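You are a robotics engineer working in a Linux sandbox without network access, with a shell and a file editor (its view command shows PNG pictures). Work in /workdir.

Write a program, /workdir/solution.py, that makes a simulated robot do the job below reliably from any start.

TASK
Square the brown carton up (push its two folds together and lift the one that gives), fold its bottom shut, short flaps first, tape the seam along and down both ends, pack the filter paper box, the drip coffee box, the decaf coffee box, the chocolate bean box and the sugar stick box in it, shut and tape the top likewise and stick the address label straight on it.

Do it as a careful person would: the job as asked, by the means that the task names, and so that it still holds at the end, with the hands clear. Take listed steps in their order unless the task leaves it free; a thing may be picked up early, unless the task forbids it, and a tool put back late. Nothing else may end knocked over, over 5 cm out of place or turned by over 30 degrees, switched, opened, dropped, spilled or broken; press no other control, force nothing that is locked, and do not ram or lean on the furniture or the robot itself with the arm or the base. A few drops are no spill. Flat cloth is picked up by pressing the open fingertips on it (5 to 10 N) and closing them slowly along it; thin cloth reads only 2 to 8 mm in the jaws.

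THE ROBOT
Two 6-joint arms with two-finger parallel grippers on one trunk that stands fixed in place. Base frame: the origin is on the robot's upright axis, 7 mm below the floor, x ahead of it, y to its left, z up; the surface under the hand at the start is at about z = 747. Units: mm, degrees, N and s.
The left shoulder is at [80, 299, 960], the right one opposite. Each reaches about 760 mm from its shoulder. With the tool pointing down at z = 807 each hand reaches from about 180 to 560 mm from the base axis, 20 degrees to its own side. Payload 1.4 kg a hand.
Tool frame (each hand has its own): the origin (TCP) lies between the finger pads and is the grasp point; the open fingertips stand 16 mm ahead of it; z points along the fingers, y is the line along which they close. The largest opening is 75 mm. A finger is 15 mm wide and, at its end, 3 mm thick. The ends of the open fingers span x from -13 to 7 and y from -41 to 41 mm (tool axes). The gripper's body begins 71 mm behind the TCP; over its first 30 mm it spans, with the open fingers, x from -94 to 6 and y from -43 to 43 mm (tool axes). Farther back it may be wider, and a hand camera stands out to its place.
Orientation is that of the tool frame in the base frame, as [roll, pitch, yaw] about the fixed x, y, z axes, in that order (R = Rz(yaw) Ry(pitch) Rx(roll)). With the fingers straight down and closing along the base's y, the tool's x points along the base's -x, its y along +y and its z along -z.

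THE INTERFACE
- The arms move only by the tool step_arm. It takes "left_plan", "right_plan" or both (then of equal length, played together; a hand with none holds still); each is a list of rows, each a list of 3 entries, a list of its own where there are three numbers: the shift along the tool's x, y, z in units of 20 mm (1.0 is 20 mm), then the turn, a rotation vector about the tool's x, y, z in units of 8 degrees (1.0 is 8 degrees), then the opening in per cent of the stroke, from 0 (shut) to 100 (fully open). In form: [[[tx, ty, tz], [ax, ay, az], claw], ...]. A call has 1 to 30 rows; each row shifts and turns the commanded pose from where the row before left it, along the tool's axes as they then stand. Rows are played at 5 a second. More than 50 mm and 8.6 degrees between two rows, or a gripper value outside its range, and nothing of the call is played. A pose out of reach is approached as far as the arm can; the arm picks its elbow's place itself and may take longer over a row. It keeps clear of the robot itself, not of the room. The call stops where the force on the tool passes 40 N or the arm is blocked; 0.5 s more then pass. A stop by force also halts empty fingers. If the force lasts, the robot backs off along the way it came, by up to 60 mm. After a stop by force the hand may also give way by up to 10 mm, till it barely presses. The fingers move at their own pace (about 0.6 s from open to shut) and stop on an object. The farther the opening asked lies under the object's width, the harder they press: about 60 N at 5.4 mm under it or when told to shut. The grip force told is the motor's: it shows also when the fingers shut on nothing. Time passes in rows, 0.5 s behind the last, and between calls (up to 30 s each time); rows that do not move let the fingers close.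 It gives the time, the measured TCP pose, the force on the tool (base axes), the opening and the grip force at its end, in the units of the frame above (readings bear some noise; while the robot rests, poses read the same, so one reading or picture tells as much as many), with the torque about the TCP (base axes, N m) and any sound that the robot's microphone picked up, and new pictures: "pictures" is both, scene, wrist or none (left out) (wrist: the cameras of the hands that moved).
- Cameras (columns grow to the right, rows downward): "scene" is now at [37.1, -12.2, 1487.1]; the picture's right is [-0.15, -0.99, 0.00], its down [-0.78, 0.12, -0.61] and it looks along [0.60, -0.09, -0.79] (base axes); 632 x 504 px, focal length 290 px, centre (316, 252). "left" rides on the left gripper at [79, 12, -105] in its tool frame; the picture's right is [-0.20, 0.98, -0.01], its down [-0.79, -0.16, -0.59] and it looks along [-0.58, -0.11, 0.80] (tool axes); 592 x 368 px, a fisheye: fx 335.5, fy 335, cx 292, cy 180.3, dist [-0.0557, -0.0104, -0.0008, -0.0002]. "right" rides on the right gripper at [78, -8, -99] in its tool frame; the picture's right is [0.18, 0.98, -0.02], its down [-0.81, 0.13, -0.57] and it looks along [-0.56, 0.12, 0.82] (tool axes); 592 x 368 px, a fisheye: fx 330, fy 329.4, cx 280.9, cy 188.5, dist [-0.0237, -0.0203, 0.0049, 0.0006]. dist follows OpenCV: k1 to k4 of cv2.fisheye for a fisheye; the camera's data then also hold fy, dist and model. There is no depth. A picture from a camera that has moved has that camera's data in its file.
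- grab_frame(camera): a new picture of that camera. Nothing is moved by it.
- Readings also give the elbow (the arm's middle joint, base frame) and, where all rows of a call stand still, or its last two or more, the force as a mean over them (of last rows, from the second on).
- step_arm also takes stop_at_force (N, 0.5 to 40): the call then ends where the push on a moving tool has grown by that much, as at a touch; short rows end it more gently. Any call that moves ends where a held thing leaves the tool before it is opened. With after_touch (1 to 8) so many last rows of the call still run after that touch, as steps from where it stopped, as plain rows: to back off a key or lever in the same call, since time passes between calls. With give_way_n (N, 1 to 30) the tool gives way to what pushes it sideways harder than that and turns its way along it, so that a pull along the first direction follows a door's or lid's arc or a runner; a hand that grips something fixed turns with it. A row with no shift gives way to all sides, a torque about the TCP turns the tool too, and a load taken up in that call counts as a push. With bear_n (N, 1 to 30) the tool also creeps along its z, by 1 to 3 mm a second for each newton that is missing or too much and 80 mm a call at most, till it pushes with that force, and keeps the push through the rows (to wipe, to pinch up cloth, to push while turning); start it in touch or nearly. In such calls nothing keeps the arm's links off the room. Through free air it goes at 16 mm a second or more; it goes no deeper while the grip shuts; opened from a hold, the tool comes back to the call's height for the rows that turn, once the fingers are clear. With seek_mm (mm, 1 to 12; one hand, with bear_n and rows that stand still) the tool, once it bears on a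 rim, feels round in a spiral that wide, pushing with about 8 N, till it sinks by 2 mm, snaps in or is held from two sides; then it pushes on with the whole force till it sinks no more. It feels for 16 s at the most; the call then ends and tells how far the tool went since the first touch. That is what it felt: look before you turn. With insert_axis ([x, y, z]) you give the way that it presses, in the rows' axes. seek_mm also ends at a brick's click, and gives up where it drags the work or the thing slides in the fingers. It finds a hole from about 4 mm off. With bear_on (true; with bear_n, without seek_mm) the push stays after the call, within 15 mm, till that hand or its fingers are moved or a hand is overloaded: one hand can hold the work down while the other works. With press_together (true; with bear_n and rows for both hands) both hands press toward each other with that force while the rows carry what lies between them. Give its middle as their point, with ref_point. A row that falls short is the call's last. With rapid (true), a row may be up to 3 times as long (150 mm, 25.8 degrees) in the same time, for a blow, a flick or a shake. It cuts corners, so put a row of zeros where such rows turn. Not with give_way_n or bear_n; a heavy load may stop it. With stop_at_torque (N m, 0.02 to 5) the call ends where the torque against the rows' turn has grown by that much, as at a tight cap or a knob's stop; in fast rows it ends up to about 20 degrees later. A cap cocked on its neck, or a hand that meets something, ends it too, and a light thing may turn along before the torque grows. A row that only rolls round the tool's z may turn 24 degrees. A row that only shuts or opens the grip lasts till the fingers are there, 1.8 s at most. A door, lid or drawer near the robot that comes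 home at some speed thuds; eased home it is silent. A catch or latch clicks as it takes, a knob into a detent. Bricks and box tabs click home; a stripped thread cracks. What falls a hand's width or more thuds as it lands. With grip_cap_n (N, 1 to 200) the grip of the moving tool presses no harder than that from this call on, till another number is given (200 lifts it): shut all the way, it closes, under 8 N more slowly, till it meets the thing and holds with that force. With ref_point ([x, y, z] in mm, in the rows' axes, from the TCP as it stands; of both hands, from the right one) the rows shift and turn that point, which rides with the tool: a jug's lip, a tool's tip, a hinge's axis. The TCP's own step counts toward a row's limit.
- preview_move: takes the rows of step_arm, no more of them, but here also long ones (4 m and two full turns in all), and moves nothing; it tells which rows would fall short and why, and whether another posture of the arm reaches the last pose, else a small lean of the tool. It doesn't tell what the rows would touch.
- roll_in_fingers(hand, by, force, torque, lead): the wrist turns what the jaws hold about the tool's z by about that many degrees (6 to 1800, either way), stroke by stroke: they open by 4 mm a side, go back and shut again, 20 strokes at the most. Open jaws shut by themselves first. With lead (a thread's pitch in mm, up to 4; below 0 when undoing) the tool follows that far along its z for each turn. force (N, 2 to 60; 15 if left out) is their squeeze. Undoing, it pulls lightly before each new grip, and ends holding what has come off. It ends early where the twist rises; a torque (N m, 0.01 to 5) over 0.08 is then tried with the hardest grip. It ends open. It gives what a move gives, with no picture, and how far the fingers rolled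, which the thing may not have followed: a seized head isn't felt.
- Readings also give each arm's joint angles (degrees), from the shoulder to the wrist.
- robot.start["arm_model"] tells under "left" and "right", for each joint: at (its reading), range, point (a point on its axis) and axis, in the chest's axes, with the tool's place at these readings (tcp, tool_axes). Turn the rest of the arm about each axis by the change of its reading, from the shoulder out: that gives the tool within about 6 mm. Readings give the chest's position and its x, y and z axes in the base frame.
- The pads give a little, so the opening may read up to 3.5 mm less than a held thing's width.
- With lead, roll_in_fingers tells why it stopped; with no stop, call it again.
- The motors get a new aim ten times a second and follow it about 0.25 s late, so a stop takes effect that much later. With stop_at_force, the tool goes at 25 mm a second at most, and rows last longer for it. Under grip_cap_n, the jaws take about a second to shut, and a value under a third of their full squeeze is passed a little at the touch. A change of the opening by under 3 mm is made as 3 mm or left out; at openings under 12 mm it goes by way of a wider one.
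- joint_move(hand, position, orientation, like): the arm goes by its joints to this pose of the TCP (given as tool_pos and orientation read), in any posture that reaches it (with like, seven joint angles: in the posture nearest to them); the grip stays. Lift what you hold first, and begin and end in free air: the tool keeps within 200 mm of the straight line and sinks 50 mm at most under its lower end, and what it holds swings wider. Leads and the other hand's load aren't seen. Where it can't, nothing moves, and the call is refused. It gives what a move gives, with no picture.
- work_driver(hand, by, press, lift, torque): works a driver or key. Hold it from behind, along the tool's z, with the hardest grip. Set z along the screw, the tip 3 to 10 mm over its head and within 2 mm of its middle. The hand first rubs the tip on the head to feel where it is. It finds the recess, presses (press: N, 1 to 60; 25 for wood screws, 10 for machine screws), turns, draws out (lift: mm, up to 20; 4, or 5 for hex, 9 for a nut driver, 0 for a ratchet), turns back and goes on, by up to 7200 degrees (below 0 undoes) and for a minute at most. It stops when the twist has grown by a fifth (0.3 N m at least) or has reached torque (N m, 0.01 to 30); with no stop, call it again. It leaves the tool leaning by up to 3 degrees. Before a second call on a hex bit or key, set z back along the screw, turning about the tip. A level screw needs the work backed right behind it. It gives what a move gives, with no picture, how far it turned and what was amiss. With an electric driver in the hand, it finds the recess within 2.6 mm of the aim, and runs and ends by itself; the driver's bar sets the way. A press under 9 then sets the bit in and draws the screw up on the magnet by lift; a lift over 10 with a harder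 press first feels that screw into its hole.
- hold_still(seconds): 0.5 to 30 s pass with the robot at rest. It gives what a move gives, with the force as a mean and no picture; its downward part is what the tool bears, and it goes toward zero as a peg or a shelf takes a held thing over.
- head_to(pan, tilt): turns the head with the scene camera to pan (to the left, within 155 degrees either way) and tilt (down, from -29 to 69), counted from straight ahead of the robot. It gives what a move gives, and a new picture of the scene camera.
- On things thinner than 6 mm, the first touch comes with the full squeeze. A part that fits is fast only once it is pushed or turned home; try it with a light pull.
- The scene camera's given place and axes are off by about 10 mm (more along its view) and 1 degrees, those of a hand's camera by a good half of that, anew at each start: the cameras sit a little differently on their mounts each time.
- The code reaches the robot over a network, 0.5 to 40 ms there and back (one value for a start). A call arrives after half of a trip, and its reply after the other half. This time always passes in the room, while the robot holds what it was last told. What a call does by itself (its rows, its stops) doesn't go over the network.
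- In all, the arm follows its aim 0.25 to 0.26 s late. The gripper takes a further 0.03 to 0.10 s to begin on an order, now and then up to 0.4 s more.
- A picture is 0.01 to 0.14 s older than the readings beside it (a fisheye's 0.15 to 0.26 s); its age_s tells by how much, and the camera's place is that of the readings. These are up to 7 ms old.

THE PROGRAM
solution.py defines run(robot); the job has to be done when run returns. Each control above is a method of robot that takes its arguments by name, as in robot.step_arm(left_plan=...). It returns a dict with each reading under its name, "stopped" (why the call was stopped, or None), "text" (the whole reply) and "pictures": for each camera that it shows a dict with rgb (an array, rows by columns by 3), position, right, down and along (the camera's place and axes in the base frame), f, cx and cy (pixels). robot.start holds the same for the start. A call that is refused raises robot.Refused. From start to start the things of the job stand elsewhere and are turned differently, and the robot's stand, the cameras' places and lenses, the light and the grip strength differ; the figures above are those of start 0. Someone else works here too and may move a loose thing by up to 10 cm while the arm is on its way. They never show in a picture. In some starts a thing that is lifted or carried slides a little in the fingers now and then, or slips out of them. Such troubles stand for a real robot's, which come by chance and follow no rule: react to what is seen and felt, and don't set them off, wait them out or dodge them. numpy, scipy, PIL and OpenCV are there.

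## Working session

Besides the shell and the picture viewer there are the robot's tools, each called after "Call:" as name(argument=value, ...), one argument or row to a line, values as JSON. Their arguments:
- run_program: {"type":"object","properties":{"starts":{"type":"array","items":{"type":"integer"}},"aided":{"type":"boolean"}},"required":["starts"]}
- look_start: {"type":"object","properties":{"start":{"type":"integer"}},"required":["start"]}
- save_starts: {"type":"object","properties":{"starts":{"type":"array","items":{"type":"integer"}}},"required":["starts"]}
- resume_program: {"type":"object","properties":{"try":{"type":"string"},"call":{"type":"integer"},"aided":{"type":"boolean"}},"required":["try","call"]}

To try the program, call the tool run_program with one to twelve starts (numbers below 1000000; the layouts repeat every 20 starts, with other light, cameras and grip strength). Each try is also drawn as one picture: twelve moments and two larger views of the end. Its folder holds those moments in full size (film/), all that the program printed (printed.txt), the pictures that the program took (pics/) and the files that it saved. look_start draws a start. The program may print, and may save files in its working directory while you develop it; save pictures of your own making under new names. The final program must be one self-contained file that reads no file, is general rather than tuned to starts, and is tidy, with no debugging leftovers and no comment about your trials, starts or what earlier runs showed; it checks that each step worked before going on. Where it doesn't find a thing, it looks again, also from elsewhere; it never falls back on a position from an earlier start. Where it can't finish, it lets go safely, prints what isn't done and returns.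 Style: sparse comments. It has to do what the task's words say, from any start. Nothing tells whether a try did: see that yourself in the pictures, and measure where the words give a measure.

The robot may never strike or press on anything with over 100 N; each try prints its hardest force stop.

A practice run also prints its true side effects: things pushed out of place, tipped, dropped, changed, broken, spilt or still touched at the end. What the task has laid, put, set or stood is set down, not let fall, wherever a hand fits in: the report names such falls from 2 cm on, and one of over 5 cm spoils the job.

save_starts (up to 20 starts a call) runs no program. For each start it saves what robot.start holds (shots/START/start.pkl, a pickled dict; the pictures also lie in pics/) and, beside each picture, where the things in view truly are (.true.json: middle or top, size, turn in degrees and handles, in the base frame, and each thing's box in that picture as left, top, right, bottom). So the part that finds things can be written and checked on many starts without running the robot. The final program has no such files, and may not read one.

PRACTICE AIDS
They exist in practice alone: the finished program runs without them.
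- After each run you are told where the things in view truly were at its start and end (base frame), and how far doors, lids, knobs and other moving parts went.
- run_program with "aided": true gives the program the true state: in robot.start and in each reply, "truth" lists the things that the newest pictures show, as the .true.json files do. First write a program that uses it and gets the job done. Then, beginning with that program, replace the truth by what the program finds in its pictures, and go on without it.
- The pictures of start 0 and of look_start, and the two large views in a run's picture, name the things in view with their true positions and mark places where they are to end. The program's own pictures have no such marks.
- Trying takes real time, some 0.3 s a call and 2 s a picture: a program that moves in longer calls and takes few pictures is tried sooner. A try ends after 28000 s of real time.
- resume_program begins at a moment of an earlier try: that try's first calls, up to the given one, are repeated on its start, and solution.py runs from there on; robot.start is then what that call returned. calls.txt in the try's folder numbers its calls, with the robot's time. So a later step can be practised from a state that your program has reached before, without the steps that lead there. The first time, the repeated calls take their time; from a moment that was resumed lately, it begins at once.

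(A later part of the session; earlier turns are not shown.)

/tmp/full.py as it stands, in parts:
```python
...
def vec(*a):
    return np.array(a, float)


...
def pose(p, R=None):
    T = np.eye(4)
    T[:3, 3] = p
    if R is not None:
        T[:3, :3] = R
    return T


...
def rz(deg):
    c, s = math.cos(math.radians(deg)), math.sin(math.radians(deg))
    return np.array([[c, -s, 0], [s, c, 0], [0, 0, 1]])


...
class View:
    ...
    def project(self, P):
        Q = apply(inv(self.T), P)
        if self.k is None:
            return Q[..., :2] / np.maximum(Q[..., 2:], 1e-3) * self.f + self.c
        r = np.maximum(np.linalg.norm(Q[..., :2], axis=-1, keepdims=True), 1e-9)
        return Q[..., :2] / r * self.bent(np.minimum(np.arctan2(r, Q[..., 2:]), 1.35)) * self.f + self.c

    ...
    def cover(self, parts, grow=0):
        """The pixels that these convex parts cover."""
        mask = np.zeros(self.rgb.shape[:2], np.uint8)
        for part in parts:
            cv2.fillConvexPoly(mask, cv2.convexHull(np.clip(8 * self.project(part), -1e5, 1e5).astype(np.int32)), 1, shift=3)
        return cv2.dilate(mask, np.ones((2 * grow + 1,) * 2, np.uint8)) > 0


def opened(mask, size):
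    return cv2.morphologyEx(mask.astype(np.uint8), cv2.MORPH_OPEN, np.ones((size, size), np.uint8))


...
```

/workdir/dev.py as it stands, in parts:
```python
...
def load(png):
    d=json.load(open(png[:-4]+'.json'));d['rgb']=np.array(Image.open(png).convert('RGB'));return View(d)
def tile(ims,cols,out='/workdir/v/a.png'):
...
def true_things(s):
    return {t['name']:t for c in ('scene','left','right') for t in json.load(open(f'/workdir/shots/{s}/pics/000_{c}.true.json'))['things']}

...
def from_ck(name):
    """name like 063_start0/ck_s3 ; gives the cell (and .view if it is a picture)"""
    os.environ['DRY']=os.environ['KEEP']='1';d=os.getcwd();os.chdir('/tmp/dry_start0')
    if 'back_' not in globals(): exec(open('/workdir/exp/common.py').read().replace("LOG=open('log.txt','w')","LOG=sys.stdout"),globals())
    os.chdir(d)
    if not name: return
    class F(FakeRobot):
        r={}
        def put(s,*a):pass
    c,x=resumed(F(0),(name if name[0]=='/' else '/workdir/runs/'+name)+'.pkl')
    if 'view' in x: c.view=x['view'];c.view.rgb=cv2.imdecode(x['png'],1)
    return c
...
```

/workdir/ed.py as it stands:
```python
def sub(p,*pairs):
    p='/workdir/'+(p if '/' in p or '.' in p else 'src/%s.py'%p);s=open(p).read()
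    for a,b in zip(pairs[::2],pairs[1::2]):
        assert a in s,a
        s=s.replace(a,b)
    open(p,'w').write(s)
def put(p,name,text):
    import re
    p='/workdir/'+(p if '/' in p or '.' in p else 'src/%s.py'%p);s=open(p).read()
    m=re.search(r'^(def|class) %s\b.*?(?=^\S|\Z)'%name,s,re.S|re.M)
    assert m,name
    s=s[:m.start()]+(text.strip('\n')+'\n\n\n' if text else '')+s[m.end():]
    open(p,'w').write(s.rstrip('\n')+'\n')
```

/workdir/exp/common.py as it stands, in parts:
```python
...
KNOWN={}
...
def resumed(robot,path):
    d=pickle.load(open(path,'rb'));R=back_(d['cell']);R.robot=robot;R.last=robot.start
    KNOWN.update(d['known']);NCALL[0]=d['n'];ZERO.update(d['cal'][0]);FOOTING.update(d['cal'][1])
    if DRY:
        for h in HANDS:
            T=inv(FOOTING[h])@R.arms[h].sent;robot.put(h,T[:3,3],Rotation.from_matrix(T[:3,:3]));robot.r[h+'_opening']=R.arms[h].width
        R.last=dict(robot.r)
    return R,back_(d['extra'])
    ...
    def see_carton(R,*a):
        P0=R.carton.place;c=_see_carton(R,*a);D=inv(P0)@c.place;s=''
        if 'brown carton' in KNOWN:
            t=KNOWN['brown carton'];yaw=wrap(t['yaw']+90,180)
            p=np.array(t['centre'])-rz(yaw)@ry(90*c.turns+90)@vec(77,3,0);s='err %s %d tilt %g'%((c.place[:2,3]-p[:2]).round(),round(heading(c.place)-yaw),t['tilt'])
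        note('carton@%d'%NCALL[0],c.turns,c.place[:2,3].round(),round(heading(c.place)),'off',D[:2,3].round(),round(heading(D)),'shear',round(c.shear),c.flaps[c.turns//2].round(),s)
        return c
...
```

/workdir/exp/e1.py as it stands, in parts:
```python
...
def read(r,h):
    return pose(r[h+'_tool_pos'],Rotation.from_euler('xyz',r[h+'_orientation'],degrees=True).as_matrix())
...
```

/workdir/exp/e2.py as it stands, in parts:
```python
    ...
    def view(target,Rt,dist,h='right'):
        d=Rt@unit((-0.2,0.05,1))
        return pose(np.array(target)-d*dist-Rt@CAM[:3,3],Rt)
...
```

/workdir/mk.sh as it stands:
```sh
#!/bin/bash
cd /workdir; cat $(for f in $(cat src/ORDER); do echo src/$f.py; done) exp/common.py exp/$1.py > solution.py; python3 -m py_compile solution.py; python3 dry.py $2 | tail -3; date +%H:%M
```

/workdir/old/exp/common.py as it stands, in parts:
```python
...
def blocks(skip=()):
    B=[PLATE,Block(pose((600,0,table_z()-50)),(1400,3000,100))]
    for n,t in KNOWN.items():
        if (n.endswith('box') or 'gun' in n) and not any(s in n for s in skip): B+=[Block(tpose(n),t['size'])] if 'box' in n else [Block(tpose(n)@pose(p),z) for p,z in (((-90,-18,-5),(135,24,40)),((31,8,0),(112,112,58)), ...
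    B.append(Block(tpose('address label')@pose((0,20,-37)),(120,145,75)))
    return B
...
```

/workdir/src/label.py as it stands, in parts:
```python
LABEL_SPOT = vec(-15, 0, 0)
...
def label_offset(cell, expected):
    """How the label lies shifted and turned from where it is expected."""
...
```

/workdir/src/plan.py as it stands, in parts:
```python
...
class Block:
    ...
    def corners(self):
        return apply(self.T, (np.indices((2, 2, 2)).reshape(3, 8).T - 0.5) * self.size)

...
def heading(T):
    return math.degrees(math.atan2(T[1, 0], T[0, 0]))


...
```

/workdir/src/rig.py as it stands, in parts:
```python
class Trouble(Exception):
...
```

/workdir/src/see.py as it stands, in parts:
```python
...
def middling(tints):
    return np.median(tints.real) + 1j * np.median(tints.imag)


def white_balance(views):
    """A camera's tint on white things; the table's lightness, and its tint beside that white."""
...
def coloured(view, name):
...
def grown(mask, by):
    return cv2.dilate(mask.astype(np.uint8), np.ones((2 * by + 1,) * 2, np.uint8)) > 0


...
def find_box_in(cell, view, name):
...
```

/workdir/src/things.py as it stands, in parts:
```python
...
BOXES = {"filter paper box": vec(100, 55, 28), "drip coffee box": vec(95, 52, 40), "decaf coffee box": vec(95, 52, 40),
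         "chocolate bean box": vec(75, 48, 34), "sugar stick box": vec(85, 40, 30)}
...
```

```bash
cd /workdir && cat src/label.py; W=210 ./lg 074 12 10 | cut -c1-200
```

```text
LABEL_SPOT = vec(-15, 0, 0)


def label_grip(bend, skew, flip):
    """The hand on the label's near edge, one finger above it and one below; the edge is bent up as the hand slopes."""
    R = ry(bend) @ rz(skew) @ axes((1, 0, 0), x=(0, math.copysign(1, flip), 0))
    return pose((7 - LABEL[0] / 2, -30 * math.sin(math.radians(skew)), 0), R) @ pose((0, 0, -9))


def label_plan(cell):
    balls, others = hand_balls(24), cell.solids("carton")
    solids, target = Solids(cell.solids("feeder").blocks + cell.blocks["feeder"][:1]), cell.carton.rim @ pose(LABEL_SPOT)

    def score(v):
        taking, laying = label_grip(v[0], *v[2:]), label_grip(*v[1:])
        room = [ease("right", cell.label @ pose(p) @ taking, balls[8:], solids) for p in ((0, 0, 0), (-30, 0, 0), (-20, 0, 100))]
        room += [ease("right", target @ pose(p) @ laying, balls, others) - 15 for p in ((0, 0, 0), (18, 0, 90), (-35, 0, 10))]
        return min([10] + room) - abs(v[0] - 20) / 10 - abs(v[1] - 28) / 5 - abs(v[2]) / 15

    value, v = search(score, (5, 20, -70, -1), (65, 50, 70, 1), 9.8, 300)
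    note('label plan', round(value), v)
    return v


def take_label(cell, grip):
    cell.travel("right", cell.label @ pose((-30, 0, 0)) @ grip, 24)
    cell.go("right", cell.label @ grip, speed=30)
    cell.settle("right")
    cell.grip("right", 0, grip_cap_n=25)
    cell.hold("right", "label", np.array([[0, 0, 60, 60]]))
    cell.move({"right": [cell.label @ pose(p) @ grip for p in ((-5, 0, 25), (-20, 0, 100))]}, speed=30)
    snap(cell, 'off')


def label_offset(cell, expected):
    """How the label lies shifted and turned from where it is expected."""
    view = cell.look()
    v, quality, _ = match([(view, weighed(filled(view, blobs(coloured(view, "sheet"), 100)), hidden(cell, view)),
                            lambda v: [Block(expected @ pose((*v[:2], 0), rz(v[2])), LABEL).corners()])], (0, 0, 0), (12, 25, 25))
    note('  held label', v, round(quality, 2))
    return pose((*v[:2], 0), rz(v[2])) if quality > 0.6 else None


def pinning_hand(cell, target, beside):
    """How the left hand stands to press on the label, clear of the right one."""
    balls, solids = hand_balls(0), cell.solids("carton")

    def score(v):
        stages = [{"left": Goal(target @ tip((x, 0, z), slant(*v)), push=-force * UP), "right": Goal(T)}
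                  for T in beside for x, z, force in ((-15, 0, 9), (-15, 0, 0), (-15, 40, 0), (42, 40, 0))]
        room = [min(cell.apart(s, balls), ease("left", s["left"].T, balls, solids)) for s in stages]
        return min(20, *room) - v[1] / 10

    value, v = search(score, (-180, 0, -180), (30, 45, 180), 19, 200)
    note('pin', round(value), v)
    return slant(*v)


def lay_label(cell, bend, *style):
    grip = label_grip(bend, *style)
    cell.travel("right", cell.carton.rim @ pose(LABEL_SPOT + (0, 0, 85)) @ grip, speed=120)
    cell.settle("right")
    slip = label_offset(cell, cell.at("right") @ inv(label_grip(-9, *style)))
    if slip is None:
        cell.hold("right")
        raise Trouble("the label is not seen in the hand")
    target = see_carton(cell).rim @ pose(LABEL_SPOT)

    def right(x, z):
        return target @ pose((x, 0, z)) @ inv(slip) @ grip

    def left(x, y, z=0, force=0):
        return Goal(target @ tip((x, y, z), pinning), 0, -force * UP)

    pinning = pinning_hand(cell, target, (right(0, 4), right(-35, 12)))
    snap(cell, 'over')
    cell.go("right", right(18, 68), speed=40)
    cell.settle("right")
    cell.move({"right": [right(6, 30), right(0, 5)]}, speed=30)
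    cell.settle("right", within=2)
    snap(cell, 'laid')
    cell.hold("right")
    cell.travel("left", left(30, 0, 40).T, 0)
    cell.move({"left": [left(x, 0, *a) for x in (35, 12, -12) for a in ((12,), (0,), (0, 9), (0, 9), (0,), (12,))][:-2]}, speed=40, dwell=2)
    cell.label_laid = True
    snap(cell, 'pinned')
    cell.grip("right", 12)
    cell.go("right", right(-35, 12), speed=20)
    snap(cell, 'away')
    cell.move({"left": [left(-12, 0), left(-12, 0, 12), left(30, 0, 40)]}, speed=40)
    cell.rest()


def rub_label(cell):
    target = cell.carton.rim @ pose(LABEL_SPOT)

    def dab(x, z=0, force=0):
        return Goal(target @ tip((x, 0, z), slant(-25, 12, 0)), 44, -force * UP)

    cell.travel("left", dab(0, 20).T, 44)
    cell.move({"left": [dab(x, *a) for x in (0, 21, 42, -21, -42) for a in ((12,), (0,), (0, 9), (0, 9), (0,), (12,))]}, speed=50)
    cell.rest()
    snap(cell, 'done')


def stick_label(cell):
    if not cell.label_laid:
        if not cell.holding["right"]:
            see_label(cell)
            see_carton(cell)
            bend, *cell.label_style = label_plan(cell)
            take_label(cell, label_grip(bend, *cell.label_style[1:]))
        lay_label(cell, *cell.label_style)
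    rub_label(cell)
    found = label_offset(cell, see_carton(cell).rim @ pose(LABEL_SPOT))
    if found is None or abs(heading(found)) > 8:
        raise Trouble("the label is not seen straight on the carton")
STEP 10 stick the label on call 860 t 1669 07:37 cpu 190
carton@862 3 [464 136] -2 off [1 3] -1 shear 0 [90 90] err [0 2] 0
label plan 6 [22.7 28 48.5 0.9]
off 869 [-2 1 1] [1 -1 0] 0.2 {'centre': [277.0, -470.0, 893.0], 'yaw': -110.0, 'tilt': 32, 'foot_top_z': [868.0, 919.0]}
 held label [10.2 1.7 3.8] 1.0
carton@876 3 [462 134] -3 off [-2 -2] -1 shear 0 [90 90] err [-2 0] -1
pin 20 [-27.6 3.7 -53]
over 878 [0 0 0] [-2 -1 0] 0.2 {'centre': [442.0, 137.0, 905.0], 'yaw': -90.0, 'tilt': 37, 'foot_top_z': [876.0, 934.0]}
laid 888 [3 3 20] [-1 -2 8] 0.0 {'centre': [441.0, 139.0, 863.0], 'yaw': -95.0, 'tilt': 18, 'foot_top_z': [846.0, 879.0]}
pinned 893 [3 3 20] [0 -1 11] 0.0 {'centre': [440.0, 139.0, 861.0], 'yaw': -93.0, 'tilt': 27, 'foot_top_z': [846.0, 876.0]}
away 897 [-4 -3 -11] [1 1 -1] 12.2 {'centre': [437.0, 140.0, 848.0], 'yaw': -93.0, 'tilt': 0, 'foot_top_z': [846.0, 850.0]}
done 907 [-2 -2 2] [0 0 -1] 12.2 {'centre': [437.0, 140.0, 847.0], 'yaw': -93.0, 'tilt': 0, 'foot_top_z': [846.0, 847.0]}
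carton@908 3 [468 143] -3 off [6 9] 0 shear 0 [90 90] err [4 10] -1
 held label [-15.9 -4.3 -0.7] 1.0
STEP 11 END call 909
```

```bash
cd /workdir && ./lf 074 12 1 2 | grep -E "shift|hover|TROU|left \[" | cut -c1-90 | head -14 | paste -sd'|'; python3 vw.py 074_start12 from=56 | cut -c1-150; sed -n '/^def find_box_in/,/^def [a-z_]*(/p' src/see.py | head -50
```

```text
shift chocolate left 19 [2 -5 -1 5 -1 0 540 430 -75]| hover 1.0 0.0|TROUBLE the chocolate is not where it was make_room:2303 clear_boxes:2097 shift_box:2018|shift chocolate left 18 [-6 3 0 1 -1 0 490 430 -50]| hover 0.01 0.96|shift drip left 15 [-22 25 -1 1 -1 1 613 380 24]| hover 0.0 0.8|shift decaf left 15 [20 37 0 -2 -1 -3 596 484 -4]| hover 0.0 0.81|shift sugar left 18 [16 18 0 9 -1 2 249 438 84]| hover 0.04 0.93|left []|left []|TROUBLE the decaf is nowhere to be seen square_carton:2311 make_room:2307 clear_boxes:2094
56 57 58 59 60 63l 65 66 67 68 69 74l 85 90l 101 104l 115 116 121l 132 135 141 142 143 144 145 146 147 148 149 151 153 155l 157l 160r 162r 165 166 167
def find_box_in(cell, view, name):
    white = name == "filter paper box"
    others = ["gun", "feeder", "sheet"] + [n for n in BOXES if white and n != name]
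    mask = coloured(view, name) & ~view.cover([b.corners() for n in others for b in cell.blocks.get(n, [])], 1)
    mask = opened(cv2.morphologyEx((mask & ~hidden(cell, view)).astype(np.uint8), cv2.MORPH_CLOSE, np.ones((3, 3), np.uint8)), 3)
    fits = []
    for outline, middle in patches(cell, view, mask, 25, (35, 190)):
        patch = filled(view, [cv2.convexHull(outline)])
        lit = np.percentile(view.light[patch], 80)
        if lit < (1.3 if white else 0.6):
            continue
        top = filled(view, [cv2.convexHull(np.argwhere(patch & (view.light > 0.75 * lit))[:, ::-1].astype(np.int32))])
        covered = hidden(cell, view, vec(*middle[:2], cell.table + 20), [name])
        for order in ((0, 1, 2), (0, 2, 1), (1, 2, 0)):
            size = BOXES[name][list(order)]
            v, quality, weight = match([(view, weighed(top, covered), lambda v: [lying(cell, v, size).corners()[1::2]]),
                                        (view, 0.5 * weighed(patch, covered | (view.light < 0.55 * lit)),
                                         lambda v: [lying(cell, v, size).corners()])], middle, (25, 25, 90), 30)
            quality *= np.mean(view.cover([lying(cell, v, size).corners()], 1)[patch])
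            vnote('  ', order, round(quality, 2), round(weight / (top.sum() + 0.5 * patch.sum()), 2))
            if quality > 0.65:
                fits.append((weight / (top.sum() + 0.5 * patch.sum()) - 0.03 * (order[2] != 2), lying(cell, v, size)))
    quality, block = max(fits, key=lambda fit: fit[0], default=(0, None))
    vnote(name[:5], round(quality, 2), len(fits))
    return block


def lying(cell, v, size):
```

```bash
cd /workdir && python3 vw.py 074_start12 142 146 167 c=500,450,760 z=2.6 s=380,280; cat > /tmp/t2.py <<'E'
exec(open('/workdir/dev.py').read())
for n in (142,146,153):
    c=from_ck(f'074_start12/ck_v{n}');print(n,{k[:5]:v[0].T[:2,3].round() for k,v in c.blocks.items() if k in BOXES or k in('feeder','gun')},KNOWN['decaf coffee box']['centre'])
    find_box_in(c,c.view,'decaf coffee box')
E
python3 /tmp/t2.py | sed 's/array//g'
```

```text
142 {'gun': ([ 294., -290.]), 'feede': ([ 334., -496.]), 'filte': ([359., 432.]), 'choco': ([491., 429.]), 'drip ': ([619., 381.]), 'decaf': ([610., 496.]), 'sugar': ([247., 437.])} [605.0, 487.0, 762.0]
   (0, 1, 2) 0.86 0.52
   (0, 2, 1) 0.85 0.46
   (1, 2, 0) 0.78 0.34
   (0, 1, 2) -0.13 -0.72
   (0, 2, 1) 0.09 -0.36
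   (1, 2, 0) -1.0 -1.17
decaf 0.52 3
146 {'gun': ([ 293., -290.]), 'feede': ([ 334., -495.]), 'filte': ([359., 432.]), 'choco': ([491., 429.]), 'drip ': ([619., 381.]), 'decaf': ([617., 499.]), 'sugar': ([248., 437.])} [605.0, 487.0, 762.0]
   (0, 1, 2) -0.54 -2.78
   (0, 2, 1) -0.41 -2.04
   (1, 2, 0) -1.0 -2.57
decaf 0 0
153 {'gun': ([ 293., -290.]), 'feede': ([ 334., -495.]), 'filte': ([359., 432.]), 'choco': ([491., 429.]), 'drip ': ([620., 381.]), 'decaf': ([607., 492.]), 'sugar': ([248., 437.])} [605.0, 487.0, 762.0]
   (0, 1, 2) -0.4 -1.91
   (0, 2, 1) -0.25 -1.3
   (1, 2, 0) -1.0 -2.0
decaf 0 0
```

View /workdir/v/a.png

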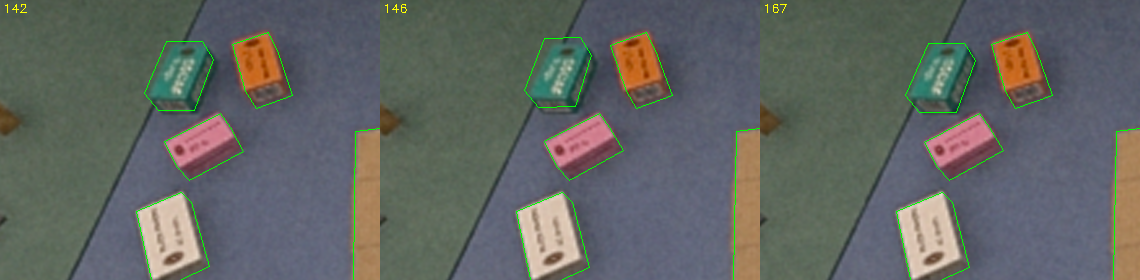

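```bash
cd /workdir && sed -n '1,/^def hidden/p' src/see.py | head -60; sed -n '/tint/,+3p' src/cam.py | head -24; sed -n '/^def bare/,/^def /p' src/see.py | head -5
```

```text
# Hue, saturation and lightness ranges, in log chromaticity about the camera's white.
COLOURS = {"table": (95, 160, 0.14, 9, 0), "carton": (-82, -30, 0.12, 0.58, 0), "red": (-33, 24, 0.45, 9, 0),
           "roll": (-75, -30, 0.45, 9, 0), "label": (-180, 180, 0, 0.17, 1.45), "sheet": (-180, 180, 0, 0.2, 1.1),
           "filter paper box": (-180, 180, 0, 0.2, 1.15), "drip coffee box": (-73, -34, 0.55, 9, 0),
           "decaf coffee box": (163, 200, 0.33, 9, 0), "chocolate bean box": (0, 60, 0.2, 0.8, 0),
           "sugar stick box": (-105, -73, 0.45, 9, 0)}


def chroma(view):
    smooth = cv2.GaussianBlur(view.rgb.astype(np.float32), (0, 0), 0.7)
    logs = np.log(smooth + 8)
    return logs[..., 0] - logs[..., 1] + 1j * (logs[..., 2] - logs[..., 1]), smooth.mean(2)


def middling(tints):
    return np.median(tints.real) + 1j * np.median(tints.imag)


def white_balance(views):
    """A camera's tint on white things; the table's lightness, and its tint beside that white."""
    tint, light = (np.array(a) for a in zip(*map(chroma, views)))
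    pale = (np.abs(tint - (0.06 - 0.12j)) < 0.22) & (light < 225)
    white = middling(tint[pale & (light > np.percentile(light[pale], 96))])
    table = ((tint - white) * np.exp(-2.3j)).real > 0.15
    return white, np.median(light[table]), middling(tint[table]) - white


def coloured(view, name):
    if not hasattr(view, "tint"):
        tint, light = chroma(view)
        view.tint, view.light = tint - view.white[0], light / view.white[1]
    first, last, weakest, strongest, darkest = COLOURS[name]
    hue, strength = np.angle(view.tint, deg=True), np.abs(view.tint)
    return ((hue - first) % 360 <= last - first) & (strength >= weakest) & (strength < strongest) & (view.light > darkest)


def bare(view):
    return coloured(view, "table") & (np.abs(view.tint / view.white[2] - 1) < 0.45)


def grown(mask, by):
    return cv2.dilate(mask.astype(np.uint8), np.ones((2 * by + 1,) * 2, np.uint8)) > 0


def blobs(mask, least):
    """The mask's patches, largest first, each as its outline."""
    outlines = cv2.findContours(mask.astype(np.uint8), cv2.RETR_EXTERNAL, cv2.CHAIN_APPROX_NONE)[0]
    return [c[:, 0] for c in sorted(outlines, key=cv2.contourArea, reverse=True) if cv2.contourArea(c) >= least]


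def filled(view, outlines):
    return cv2.drawContours(np.zeros(view.rgb.shape[:2], np.uint8), list(outlines), -1, 1, -1) > 0


def hidden(cell, view, point=None, skip=()):
def bare(view):
    return coloured(view, "table") & (np.abs(view.tint / view.white[2] - 1) < 0.45)


def grown(mask, by):
```

```bash
cd /workdir && cat > /tmp/t3.py <<'E'
exec(open('/workdir/dev.py').read())
rows=[]
def stat(v,t,tab):
    coloured(v,'red')
    top=v.cover([Block(pose(t['centre'],rz(t['yaw'])),vec(*t['size'])-(6,6,0)).corners()[1::2]])
    h=np.angle(v.tint,deg=True)%360;s=np.abs(v.tint)
    mat=v.cover([Block(pose((500,900,tab)),(400,700,1)).corners()])&(h>170)&(h<260)&~grown(top,15)
    top&=(h>150)&(h<230)&(s>0.3)
    if top.sum()<30 or mat.sum()<500: return None
    return np.r_[np.percentile(h[top],(5,50,95)),100*np.percentile(s[top],(25,50,90)),np.percentile(h[mat],(1,50)),100*np.percentile(s[mat],(50,99)),100*np.mean(coloured(v,'decaf coffee box')[mat])]
for s in sorted(map(int,os.listdir('shots'))):
    v=load(f'shots/{s}/pics/000_scene.png');v.white=white_balance([v]);K=true_things(s)
    if 'decaf coffee box' in K:
        r=stat(v,K['decaf coffee box'],740)
        if r is not None: rows.append(r)
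R=np.array(rows);print(len(R));print(np.percentile(R,(0,10,50,90,100),axis=0).round())
c=from_ck('074_start12/ck_v146');print(stat(c.view,KNOWN['decaf coffee box'],740).round())
v=c.view;m=coloured(v,'decaf coffee box');P=v.project(vec(605,487,762)).astype(int)
tile([cv2.resize(x[P[1]-35:P[1]+35,P[0]-50:P[0]+50],None,fx=3,fy=3,interpolation=0) for x in (v.rgb,m.astype(np.uint8)*255,(np.clip(np.abs(v.tint),0,1)*255).astype(np.uint8))],3)
E
python3 /tmp/t3.py
```

```text
58
[[152. 166. 171.  35.  46.  69. 170. 172.  18.  23.   0.]
 [155. 172. 176.  40.  53.  79. 173. 189.  20.  25.   0.]
 [165. 178. 183.  47.  63.  91. 178. 204.  25.  30.   0.]
 [177. 184. 192.  57.  77. 107. 183. 220.  34.  40.   1.]
 [179. 188. 202.  63.  89. 126. 192. 230.  39.  46.  70.]]
[177. 182. 187.  52.  68. 105. 177. 191.  29.  35.   4.]
```

View /workdir/v/a.png

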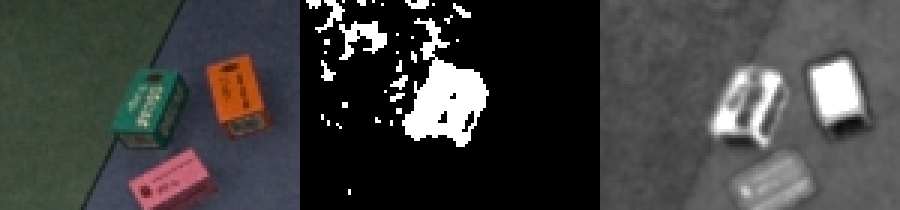

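```bash
cd /workdir && cat > /tmp/e.py <<'E'
exec(open('/workdir/ed.py').read())
sub('see','''    """A camera's tint on white things; the table's lightness, and its tint beside that white."""''','''    """A camera's tint on white things; the table's lightness and tint; the saturation of any broad green surface."""''',
'''    return white, np.median(light[table]), middling(tint[table]) - white''','''    green = (np.abs(np.angle(white - tint, deg=True) - 5) < 25) & (np.abs(np.abs(tint - white) - 0.32) < 0.17)
    return white, np.median(light[table]), middling(tint[table]) - white, abs(middling(tint[green]) - white) if green.mean() > 0.01 else 0''',
'''    hue, strength = np.angle(view.tint, deg=True), np.abs(view.tint)
''','''    hue, strength = np.angle(view.tint, deg=True), np.abs(view.tint)
    if name == "decaf coffee box":
        weakest = max(weakest, view.white[3] + 0.12)
''')
sub('label','LABEL_SPOT = vec(-15, 0, 0)','LABEL_SPOT = vec(-6, 0, 0)',
'''    target = see_carton(cell).rim @ pose(LABEL_SPOT)

    def right''','''    target, slip[0, 3] = see_carton(cell).rim @ pose(LABEL_SPOT), 0

    def right''',
'''    target = cell.carton.rim @ pose(LABEL_SPOT)

    def dab''','''    target = cell.carton.rim @ label_on_lid(cell)

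    def dab''',
'for x in (0, 21, 42, -21, -42)','for x in (0, 20, 39, -20, -39)',
'''def rub_label(cell):''','''def label_on_lid(cell):
    found = label_offset(cell, see_carton(cell).rim @ pose(LABEL_SPOT))
    if found is None:
        raise Trouble("the label is not seen on the carton")
    return pose(LABEL_SPOT) @ found


def rub_label(cell):''',
'''    target = cell.carton.rim @ label_on_lid(cell)
''','''    place = label_on_lid(cell)
    target = cell.carton.rim @ place
''',
'''    found = label_offset(cell, see_carton(cell).rim @ pose(LABEL_SPOT))
    if found is None or abs(heading(found)) > 8:
        raise Trouble("the label is not seen straight on the carton")''','''    if abs(heading(label_on_lid(cell))) > 8:
        raise Trouble("the label does not lie straight on the carton")''','(0, 0, 0), (12, 25, 25))','(0, 0, 0), (25, 25, 25))')
s=open('/workdir/exp/common.py').read().replace("    KNOWN.update(d['known']);","    R.white={k:(tuple(w)+(0.27,))[:4] for k,w in R.white.items()}\n    KNOWN.update(d['known']);");open('/workdir/exp/common.py','w').write(s)
s=open('/workdir/dev.py').read().replace("c.view.rgb=cv2.imdecode(x['png'],1)","c.view.rgb=cv2.imdecode(x['png'],1);c.view.white=c.white[c.view.camera]");open('/workdir/dev.py','w').write(s)
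E
python3 /tmp/e.py; cat > /tmp/t3.py <<'E'
exec(open('/workdir/dev.py').read())
vnote=lambda *a:None
out=[]
for s in sorted(map(int,os.listdir('shots'))):
    v=load(f'shots/{s}/pics/000_scene.png');v.white=white_balance([v]);K=true_things(s);t=K.get('decaf coffee box')
    if not t: continue
    top=v.cover([Block(pose(t['centre'],rz(t['yaw'])),t['size']).corners()])
    new=coloured(v,'decaf coffee box');w=v.white[3];v.white=v.white[:3]+(0,);old=coloured(v,'decaf coffee box');g=grown(top,8)
    area=lambda m:cv2.contourArea(cv2.convexHull(np.argwhere(opened(cv2.morphologyEx((m&g).astype(np.uint8),cv2.MORPH_CLOSE,np.ones((3,3),np.uint8)),3)).astype(np.int32))) if (m&g).sum()>30 else 1
    if w>0.22: out.append((s,round(w,2),round(area(new)/area(old),2),int((new&~g).sum())))
print(out)
c=from_ck('074_start12/ck_v146');print(find_box_in(c,c.view,'decaf coffee box').T[:2,3])
E
python3 /tmp/t3.py | sed 's/np.float..//g; s/[(),]//g' | tail -7;  ./mk.sh full 4; grep -E "tight|TROUBLE|CRASH|GAVE|square" /tmp/dry_start4/log.txt | cut -c1-100
```

```text
[2 0.29 0.98 0 4 0.27 1.0 0 5 0.25 1.0 0 7 0.22 1.0 0 11 0.28 1.0 2 12 0.29 0.99 0 15 0.26 1.0 0 16 0.28 0.96 0 17 0.27 1.0 0 18 0.3 1.0 0 19 0.24 1.0 0 101 0.3 0.94 0 102 0.23 1.0 0 104 0.32 0.97 0 107 0.34 1.0 3 109 0.35 0.99 9 110 0.28 0.97 0 113 0.23 1.0 0 114 0.31 1.0 0 118 0.26 0.98 0 119 0.24 1.0 23 120 0.34 0.96 0 122 0.26 0.99 0 123 0.26 0.97 0 124 0.25 0.99 138 126 0.35 0.98 2 129 0.27 0.95 0 130 0.24 0.99 0 133 0.3 1.0 0 134 0.3 0.96 0 136 0.23 0.92 0]
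   0 1 2 0.99 0.81
   0 2 1 0.98 0.7
   1 2 0 0.88 0.46
decaf 0.81 3
[606.8 489.9]
STEP 11 END call 382
STEP 11 END call 382
dry ok
07:50
STEP 2 square the carton call 26 t 63 07:49 cpu 5
square 14 [-137.    0.   12.    0.  -35.   15.   39.   -0.]
  tight 29 persist:2391 tape_seam:2354 run_tape:1886
  tight 30 tape_seam:2354 run_tape:1887 lead:1784
```

Call:
run_program(
  starts=[2,4,7,15],
  aided=true,
)

```text
start 2: the program ran to its end; ended at 1690 s after 890 calls; force stops 0; side effects: mo label is still touched; picture: runs/075_start2/film.png
truly, at the start (base frame, mm): brown carton middle [474.0, 69.0, 732.0], turned -86.0 degrees; filter paper box middle [576.0, 374.0, 744.0], turned -96.0 degrees; brown carton inside top [429.0, 66.0, 809.0], turned -86.0 degrees; drip coffee box middle [398.0, 393.0, 750.0], turned 10.0 degrees; decaf coffee box middle [638.0, 207.0, 750.0], turned 67.0 degrees; chocolate bean box middle [309.0, 209.0, 747.0], turned 112.0 degrees; sugar stick box middle [455.0, 257.0, 745.0], turned 112.0 degrees; address label middle [472.0, -417.0, 805.0], turned -86.0 degrees; brown carton back bottom flap middle [394.0, -86.0, 741.0], turned to 0.0 degrees (shut 90.0, open 0.0); brown carton left bottom flap middle [387.0, 98.0, 739.0], turned to 0.0 degrees (shut 90.0, open 0.0); brown carton front bottom flap middle [385.0, 63.0, 732.0], turned to 0.0 degrees (shut 90.0, open 0.0); brown carton left wall middle [471.0, 104.0, 739.0], turned to 2.0 degrees (shut 90.0, open 0.0); brown carton back wall middle [483.0, -81.0, 741.0], turned to 178.0 degrees (shut 90.0, open 0.0); brown carton left top flap middle [556.0, 109.0, 739.0], turned to 0.0 degrees (shut 90.0, open 0.0); brown carton front top flap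 middle [562.0, 74.0, 732.0], turned to 0.0 degrees (shut 90.0, open 0.0); brown carton back top flap middle [571.0, -76.0, 741.0], turned to 0.0 degrees (shut 90.0, open 0.0)
truly, at the end (base frame, mm): brown carton middle [541.0, 137.0, 783.0], turned -90.0 degrees; address label middle [458.0, 149.0, 903.0], turned -88.0 degrees; brown carton back top flap middle [426.0, 143.0, 833.0], turned to 90.3 degrees (shut 90.0, open 0.0); brown carton front top flap middle [503.0, 137.0, 833.0], turned to 90.3 degrees (shut 90.0, open 0.0); brown carton right top flap middle [466.0, 67.0, 830.0], turned to 90.0 degrees (shut 90.0, open 0.0); brown carton back wall middle [388.0, 143.0, 783.0], turned to 87.7 degrees (shut 90.0, open 0.0); brown carton right wall middle [464.0, 28.0, 783.0], turned to 92.3 degrees (shut 90.0, open 0.0)
truly, parts that move: brown carton back bottom flap turns from 90 (shut) to 0 (open) degrees: 0 at the start, -1.9 to 90.6 on the way, 90.1 at the end; brown carton left bottom flap turns from 90 (shut) to 0 (open) degrees: 0 at the start, 0 to 166.5 on the way, 90 at the end; brown carton front bottom flap turns from 90 (shut) to 0 (open) degrees: 0 at the start, -4.5 to 90.6 on the way, 90.1 at the end; brown carton left wall turns from 90 (shut) to 0 (open) degrees: 2 at the start, 2 to 135 on the way, 92.3 at the end; brown carton back wall turns from 90 (shut) to 0 (open) degrees: 178 at the start, 45 to 178 on the way, 87.7 at the end; brown carton left top flap turns from 90 (shut) to 0 (open) degrees: 0 at the start, 0 to 106.8 on the way, 90 at the end; brown carton front top flap turns from 90 (shut) to 0 (open) degrees: 0 at the start, -0.1 to 90.3 on the way, 90.3 at the end; brown carton back top flap turns from 90 (shut)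 to 0 (open) degrees: 0 at the start, 0 to 90.3 on the way, 90.3 at the end
Trouble: the carton has gone askew.
Trouble: the decaf coffee box is not where it was.
Trouble: the left hand missed the decaf coffee box.
The left arm keeps its last aim: it found no way there; nothing moved
Trouble: an arm fell short of its goal.
The left arm keeps its last aim: it found no way there; nothing moved
Trouble: an arm fell short of its goal.
Trouble: an arm fell short of its goal.
The left arm keeps its last aim: it found no way there; nothing moved
Trouble: an arm fell short of its goal.

start 4: the program ran to its end; ended at 1620 s after 850 calls; force stops 1, the hardest at 40 N; side effects: none; picture: runs/075_start4/film.png
truly, at the start (base frame, mm): brown carton middle [341.0, 190.0, 732.0], turned -76.0 degrees; filter paper box middle [581.0, 535.0, 745.0], turned -145.0 degrees; brown carton inside top [297.0, 180.0, 809.0], turned -76.0 degrees; drip coffee box middle [589.0, 383.0, 751.0], turned 47.0 degrees; decaf coffee box middle [331.0, 420.0, 751.0], turned 13.0 degrees; chocolate bean box middle [456.0, 446.0, 748.0], turned -18.0 degrees; sugar stick box middle [461.0, 378.0, 746.0], turned 176.0 degrees; address label middle [306.0, -327.0, 806.0], turned -80.0 degrees; brown carton back bottom flap middle [291.0, 23.0, 742.0], turned to 0.0 degrees (shut 90.0, open 0.0); brown carton back wall middle [377.0, 45.0, 742.0], turned to 178.0 degrees (shut 90.0, open 0.0); brown carton front bottom flap middle [254.0, 169.0, 732.0], turned to 0.0 degrees (shut 90.0, open 0.0); brown carton back top flap middle [463.0, 66.0, 742.0], turned to 0.0 degrees (shut 90.0, open 0.0); brown carton left bottom flap middle [250.0, 204.0, 739.0], turned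 to 0.0 degrees (shut 90.0, open 0.0); brown carton left wall middle [332.0, 224.0, 739.0], turned to 2.0 degrees (shut 90.0, open 0.0); red tape gun middle [466.0, -151.0, 760.0], turned -11.0 degrees; brown carton front top flap middle [427.0, 212.0, 732.0], turned to 0.0 degrees (shut 90.0, open 0.0)
truly, at the end (base frame, mm): address label middle [306.0, -327.0, 806.0], turned -80.0 degrees; label feeder middle [338.0, -321.0, 768.0], turned -80.0 degrees; roast sample tin middle [417.0, -635.0, 762.0], turned -89.0 degrees; roast sample tin middle [418.0, -710.0, 762.0], turned -89.0 degrees; riser knob middle [507.0, -629.0, 740.0], turned -89.0 degrees; roast sample tin middle [419.0, -785.0, 762.0], turned -89.0 degrees; riser knob middle [508.0, -682.0, 740.0], turned -89.0 degrees
truly, parts that move: brown carton back bottom flap turns from 90 (shut) to 0 (open) degrees: 0 at the start, -0.8 to 90.6 on the way, 90.1 at the end; brown carton back wall turns from 90 (shut) to 0 (open) degrees: 178 at the start, 45 to 178 on the way, 87.7 at the end; brown carton front bottom flap turns from 90 (shut) to 0 (open) degrees: 0 at the start, -3 to 90.6 on the way, 90.1 at the end; brown carton back top flap turns from 90 (shut) to 0 (open) degrees: 0 at the start, -1.2 to 90.3 on the way, 90.3 at the end; brown carton left bottom flap turns from 90 (shut) to 0 (open) degrees: 0 at the start, 0 to 166.9 on the way, 89.9 at the end; brown carton left wall turns from 90 (shut) to 0 (open) degrees: 2 at the start, 2 to 118.6 on the way, 92.3 at the end; brown carton front top flap turns from 90 (shut) to 0 (open) degrees: 0 at the start, -0.5 to 90.3 on the way, 90.3 at the end; brown carton left top flap turns from 90 (shut) to 0 (open) degrees: 0 at the start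, 0 to 111.8 on the way, 90 at the end
Trouble: stopped in row 20 (left hand): the force on the tool passed its limit at 40 N (the readings are from after the stop); the commanded pose is now the measured one.
Trouble: the carton is not where it was.
Trouble: stopped in row 6 (left hand): the held thing left the tool; the commanded pose is now the measured one.
Trouble: the label is not seen in the hand.
Trouble: the label is not seen in the hand.
Trouble: the label is not seen in the hand.
Trouble: the label is not seen in the hand.

start 7: the program ran to its end; ended at 1939 s after 978 calls; force stops 0; side effects: none; picture: runs/075_start7/film.png
truly, at the start (base frame, mm): filter paper box middle [532.0, 593.0, 747.0], turned 11.0 degrees; brown carton inside top [494.0, 243.0, 812.0], turned -117.0 degrees; drip coffee box middle [362.0, 331.0, 753.0], turned 91.0 degrees; decaf coffee box middle [548.0, 450.0, 753.0], turned -42.0 degrees; chocolate bean box middle [418.0, 573.0, 750.0], turned -76.0 degrees; sugar stick box middle [717.0, 562.0, 748.0], turned -6.0 degrees; address label middle [415.0, -304.0, 808.0], turned -100.0 degrees; brown carton right bottom flap middle [373.0, 98.0, 738.0], turned to -0.0 degrees (shut 90.0, open 0.0); brown carton back bottom flap middle [386.0, 131.0, 744.0], turned to 0.0 degrees (shut 90.0, open 0.0); brown carton right wall middle [448.0, 58.0, 738.0], turned to 2.0 degrees (shut 90.0, open 0.0); brown carton left bottom flap middle [474.0, 293.0, 741.0], turned to 0.0 degrees (shut 90.0, open 0.0); brown carton front bottom flap middle [454.0, 264.0, 735.0], turned to 0.0 degrees (shut 90.0, open 0.0); brown carton back wall middle [464.0, 90.0, 744.0], turned to 178.0 degrees (shut 90.0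, open 0.0); brown carton left wall middle [549.0, 254.0, 741.0], turned to 2.0 degrees (shut 90.0, open 0.0); brown carton back top flap middle [543.0, 49.0, 744.0], turned to 0.0 degrees (shut 90.0, open 0.0); red tape gun middle [556.0, -143.0, 762.0], turned -24.0 degrees
truly, at the end (base frame, mm): address label middle [448.0, 124.0, 838.0], turned -94.0 degrees; roast sample tin middle [479.0, -610.0, 764.0], turned -90.0 degrees; label feeder middle [448.0, -310.0, 771.0], turned -100.0 degrees; roast sample tin middle [479.0, -685.0, 764.0], turned -90.0 degrees; roast sample tin middle [479.0, -760.0, 764.0], turned -90.0 degrees
truly, parts that move: brown carton right bottom flap turns from 90 (shut) to 0 (open) degrees: -0 at the start, -0 to 168.2 on the way, 89.8 at the end; brown carton back bottom flap turns from 90 (shut) to 0 (open) degrees: 0 at the start, -2.2 to 90.6 on the way, 90 at the end; brown carton right wall turns from 90 (shut) to 0 (open) degrees: 2 at the start, 2 to 135 on the way, 92.3 at the end; brown carton left bottom flap turns from 90 (shut) to 0 (open) degrees: 0 at the start, 0 to 166.5 on the way, 89.9 at the end; brown carton front bottom flap turns from 90 (shut) to 0 (open) degrees: 0 at the start, -4.4 to 90.6 on the way, 90.1 at the end; brown carton back wall turns from 90 (shut) to 0 (open) degrees: 178 at the start, 45 to 178 on the way, 87.7 at the end; brown carton left wall turns from 90 (shut) to 0 (open) degrees: 2 at the start, 2 to 135 on the way, 92.3 at the end; brown carton back top flap turns from 90 (shut) to 0 (open) degrees: 0 at the start, -0.8 to 90.3 on the way, 90.3 at the end
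Trouble: the carton has gone askew.
Trouble: the carton has gone askew.
Trouble: the tape gun is not seen in the right hand.
Trouble: the drip coffee box is not where it was.
Trouble: the drip coffee box is not where it was.

start 15: the program ran to its end; ended at 1599 s after 829 calls; force stops 0; side effects: mo label is still touched; picture: runs/075_start15/film.png
truly, at the start (base frame, mm): brown carton middle [404.0, 87.0, 743.0], turned -77.0 degrees; filter paper box middle [512.0, 452.0, 755.0], turned -61.0 degrees; brown carton inside top [360.0, 77.0, 819.0], turned -77.0 degrees; drip coffee box middle [732.0, 356.0, 761.0], turned -79.0 degrees; decaf coffee box middle [548.0, 263.0, 761.0], turned 20.0 degrees; chocolate bean box middle [644.0, 258.0, 758.0], turned 92.0 degrees; sugar stick box middle [351.0, 238.0, 756.0], turned 174.0 degrees; address label middle [441.0, -405.0, 816.0], turned -101.0 degrees; brown carton back bottom flap middle [351.0, -79.0, 752.0], turned to 0.0 degrees (shut 90.0, open 0.0); brown carton front bottom flap middle [317.0, 67.0, 743.0], turned to 0.0 degrees (shut 90.0, open 0.0); brown carton left bottom flap middle [313.0, 102.0, 749.0], turned to 0.0 degrees (shut 90.0, open 0.0); brown carton back wall middle [438.0, -59.0, 752.0], turned to 178.0 degrees (shut 90.0, open 0.0); brown carton left wall middle [396.0, 121.0, 749.0], turned to 2.0 degrees (shut 90.0, open 0.0); brown carton left top flap middle [479.0, 140.0, 749.0], turned to 0.0 degrees (shut 90.0, open 0.0); brown carton back top flap middle [524.0, -39.0, 752.0], turned to 0.0 degrees (shut 90.0, open 0.0); brown carton front top flap middle [490.0, 107.0, 743.0], turned to 0.0 degrees (shut 90.0, open 0.0)
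truly, at the end (base frame, mm): brown carton middle [538.0, 132.0, 793.0], turned -91.0 degrees; address label middle [448.0, 136.0, 909.0], turned -91.0 degrees; brown carton back top flap middle [423.0, 141.0, 844.0], turned to 90.3 degrees (shut 90.0, open 0.0); brown carton right top flap middle [461.0, 63.0, 840.0], turned to 90.0 degrees (shut 90.0, open 0.0); brown carton front top flap middle [500.0, 133.0, 844.0], turned to 90.3 degrees (shut 90.0, open 0.0); brown carton back wall middle [385.0, 142.0, 793.0], turned to 87.9 degrees (shut 90.0, open 0.0); brown carton right wall middle [459.0, 25.0, 793.0], turned to 92.1 degrees (shut 90.0, open 0.0); red tape gun middle [523.0, -232.0, 770.0], turned 11.0 degrees
truly, parts that move: brown carton back bottom flap turns from 90 (shut) to 0 (open) degrees: 0 at the start, 0 to 90.6 on the way, 90.1 at the end; brown carton front bottom flap turns from 90 (shut) to 0 (open) degrees: 0 at the start, -2.3 to 90.6 on the way, 90.1 at the end; brown carton left bottom flap turns from 90 (shut) to 0 (open) degrees: 0 at the start, 0 to 167.4 on the way, 90 at the end; brown carton back wall turns from 90 (shut) to 0 (open) degrees: 178 at the start, 47.2 to 178 on the way, 87.9 at the end; brown carton left wall turns from 90 (shut) to 0 (open) degrees: 2 at the start, 2 to 132.8 on the way, 92.1 at the end; brown carton left top flap turns from 90 (shut) to 0 (open) degrees: 0 at the start, 0 to 109 on the way, 90 at the end; brown carton back top flap turns from 90 (shut) to 0 (open) degrees: 0 at the start, 0 to 90.3 on the way, 90.3 at the end; brown carton front top flap turns from 90 (shut) to 0 (open) degrees: 0 at the start, -1.3 to 90.3 on the way, 90.3 at the end
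Trouble: the sugar stick box is not where it was.
Trouble: the left arm finds no free way.
Trouble: the left arm finds no free way.
Trouble: the left arm finds no free way.
Trouble: the left arm finds no free way.
```

```bash
cd /workdir && cp -r src old/src_075
for s in 2 4 7 15; do echo "== $s"; ./lf 075 $s 1 | grep -E "STEP|TROUBLE" | grep -B1 TROUBLE | grep -v '^--' | sed -E 's/ t [0-9]+ .*//; s/TROUBLE //; s/\(the readings.*stop\)//' | cut -c1-150 | uniq; done
```

```text
== 2
STEP 4 fold the bottom call 184
the carton has gone askew fold_bottom:1671
STEP 7 pack the boxes call 484
the decaf is not where it was pack_boxes:2347 pack_box:2162 take_box:1972 confirm_box:1276
the left hand missed the decaf pack_boxes:2347 pack_box:2162 take_box:1979
STEP 10 stick the label on call 818
an arm fell short of its goal stick_label:2304 lay_label:2250 see_carton:2513 see_carton:1259
== 4
STEP 2 square the carton call 101
stopped in row 20 (left hand): the force on the tool passed its limit at 40 N  square_carton:2331 square_up:1542 t
the carton is not where it was square_carton:2330 make_room:2323 drag_flat:1500 confirm_carton:1265
STEP 7 pack the boxes call 426
stopped in row 6 (left hand): the held thing left the tool pack_boxes:2347 pack_box:2164 travel:830 move:380
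STEP 10 stick the label on call 779
the label is not seen in the hand stick_label:2304 lay_label:2249
== 7
STEP 4 fold the bottom call 154
the carton has gone askew fold_bottom:1671
STEP 5 tape the bottom call 400
the tape gun is not seen in the right hand free_hands:2366 pass_gun:1744 see_held_gun:1306
STEP 7 pack the boxes call 554
the drip is not where it was pack_boxes:2347 pack_box:2160 fetch_box:2080 confirm_box:1276
the drip is not where it was pack_boxes:2347 pack_box:2162 take_box:1972 confirm_box:1276
== 15
STEP 7 pack the boxes call 444
the sugar is not where it was pack_boxes:2347 pack_box:2162 take_box:1972 confirm_box:1276
STEP 10 stick the label on call 769
the left arm finds no free way stick_label:2304 lay_label:2250 see_carton:2513 see_carton:1259
```

```bash
cd /workdir && for s in 2 4 15 7; do echo "== $s"; W=200 ./lg 075 $s 10 | grep -vE "STEP|TROUB" | sed -E "s/'//g; s/, foot_top_z.*//; s/centre: //; s/\.0//g; s/ shear.*err/ err/" | head -8 | cut -c1-130; done
```

```text
== 2
carton@820 3 [465 135] 1 off [1 3] 0 err [1 1] 1
label plan 9 [34.4 27.9 0.4 -0.7]
off 829 [-1 2 2] [0 1 -3] 0 {[439, -419, 875], yaw: -87, tilt: 43
 held label [17.3 3.9 2.5] 1
 tight -25 look_for:1236 glances:1230 travel:830
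 !call 842 left hand out of reach, : row 27 (row 27: the arm would meet the other arm; short by 12 mm and 2 degrees)
 tight -3 free_hands:2375 rest:836 travel:830
 held label [17.3 3.2 -0.9] 0.99
== 4
carton@781 3 [464 136] -1 off [1 3] -1 err [-1 5] -1
label plan -3 [63.2 26.1 37.7 0.8]
off 790 [7 3 3] [0 0 -1] 0 {[306, -327, 806], yaw: -80, tilt: 0
 held label [-10 -153.7 108.9] 0
carton@798 3 [464 135] -1 off [-1 0] 0 err [-1 4] -1
label plan -3 [64.1 25.4 36 1]
off 807 [5 -1 2] [1 0 -1] 0.4 {[306, -327, 806], yaw: -80, tilt: 0
 held label [-69.9 -151 100] 0
== 15
carton@771 3 [461 135] -1 off [0 2] 0 err [0 5] 0
label plan 8 [38.4 28 -0.2 -0.2]
off 780 [2 -1 -1] [1 0 -1] 0.6 {[410, -401, 884], yaw: -102, tilt: 45
 held label [8 4.1 1.4] 0.99
 held label [6 3.7 0.5] 0.99
 held label [7.2 2.8 1.3] 0.99
 held label [10.1 3.6 -0.3] 0.99
GAVE UP
== 7
carton@924 3 [453 133] -2 off [-3 2] -2 err [-2 5] 0
label plan 8 [36.4 29.5 -1.1 -0.3]
off 932 [5 -4 1] [1 -1 -1] 0 {[390, -301, 877], yaw: -101, tilt: 44
 held label [7.6 7.2 0.7] 0.99
carton@941 3 [452 131] -2 off [-1 -3] 0 err [-3 2] 0
pin 7 [-96.2 26.5 76]
over 944 [0 -4 -6] [-1 -2 0] 0 {[441, 132, 887], yaw: -93, tilt: 39
laid 954 [1 -1 8] [-1 -3 5] 0 {[450, 124, 846], yaw: -94, tilt: 0
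```

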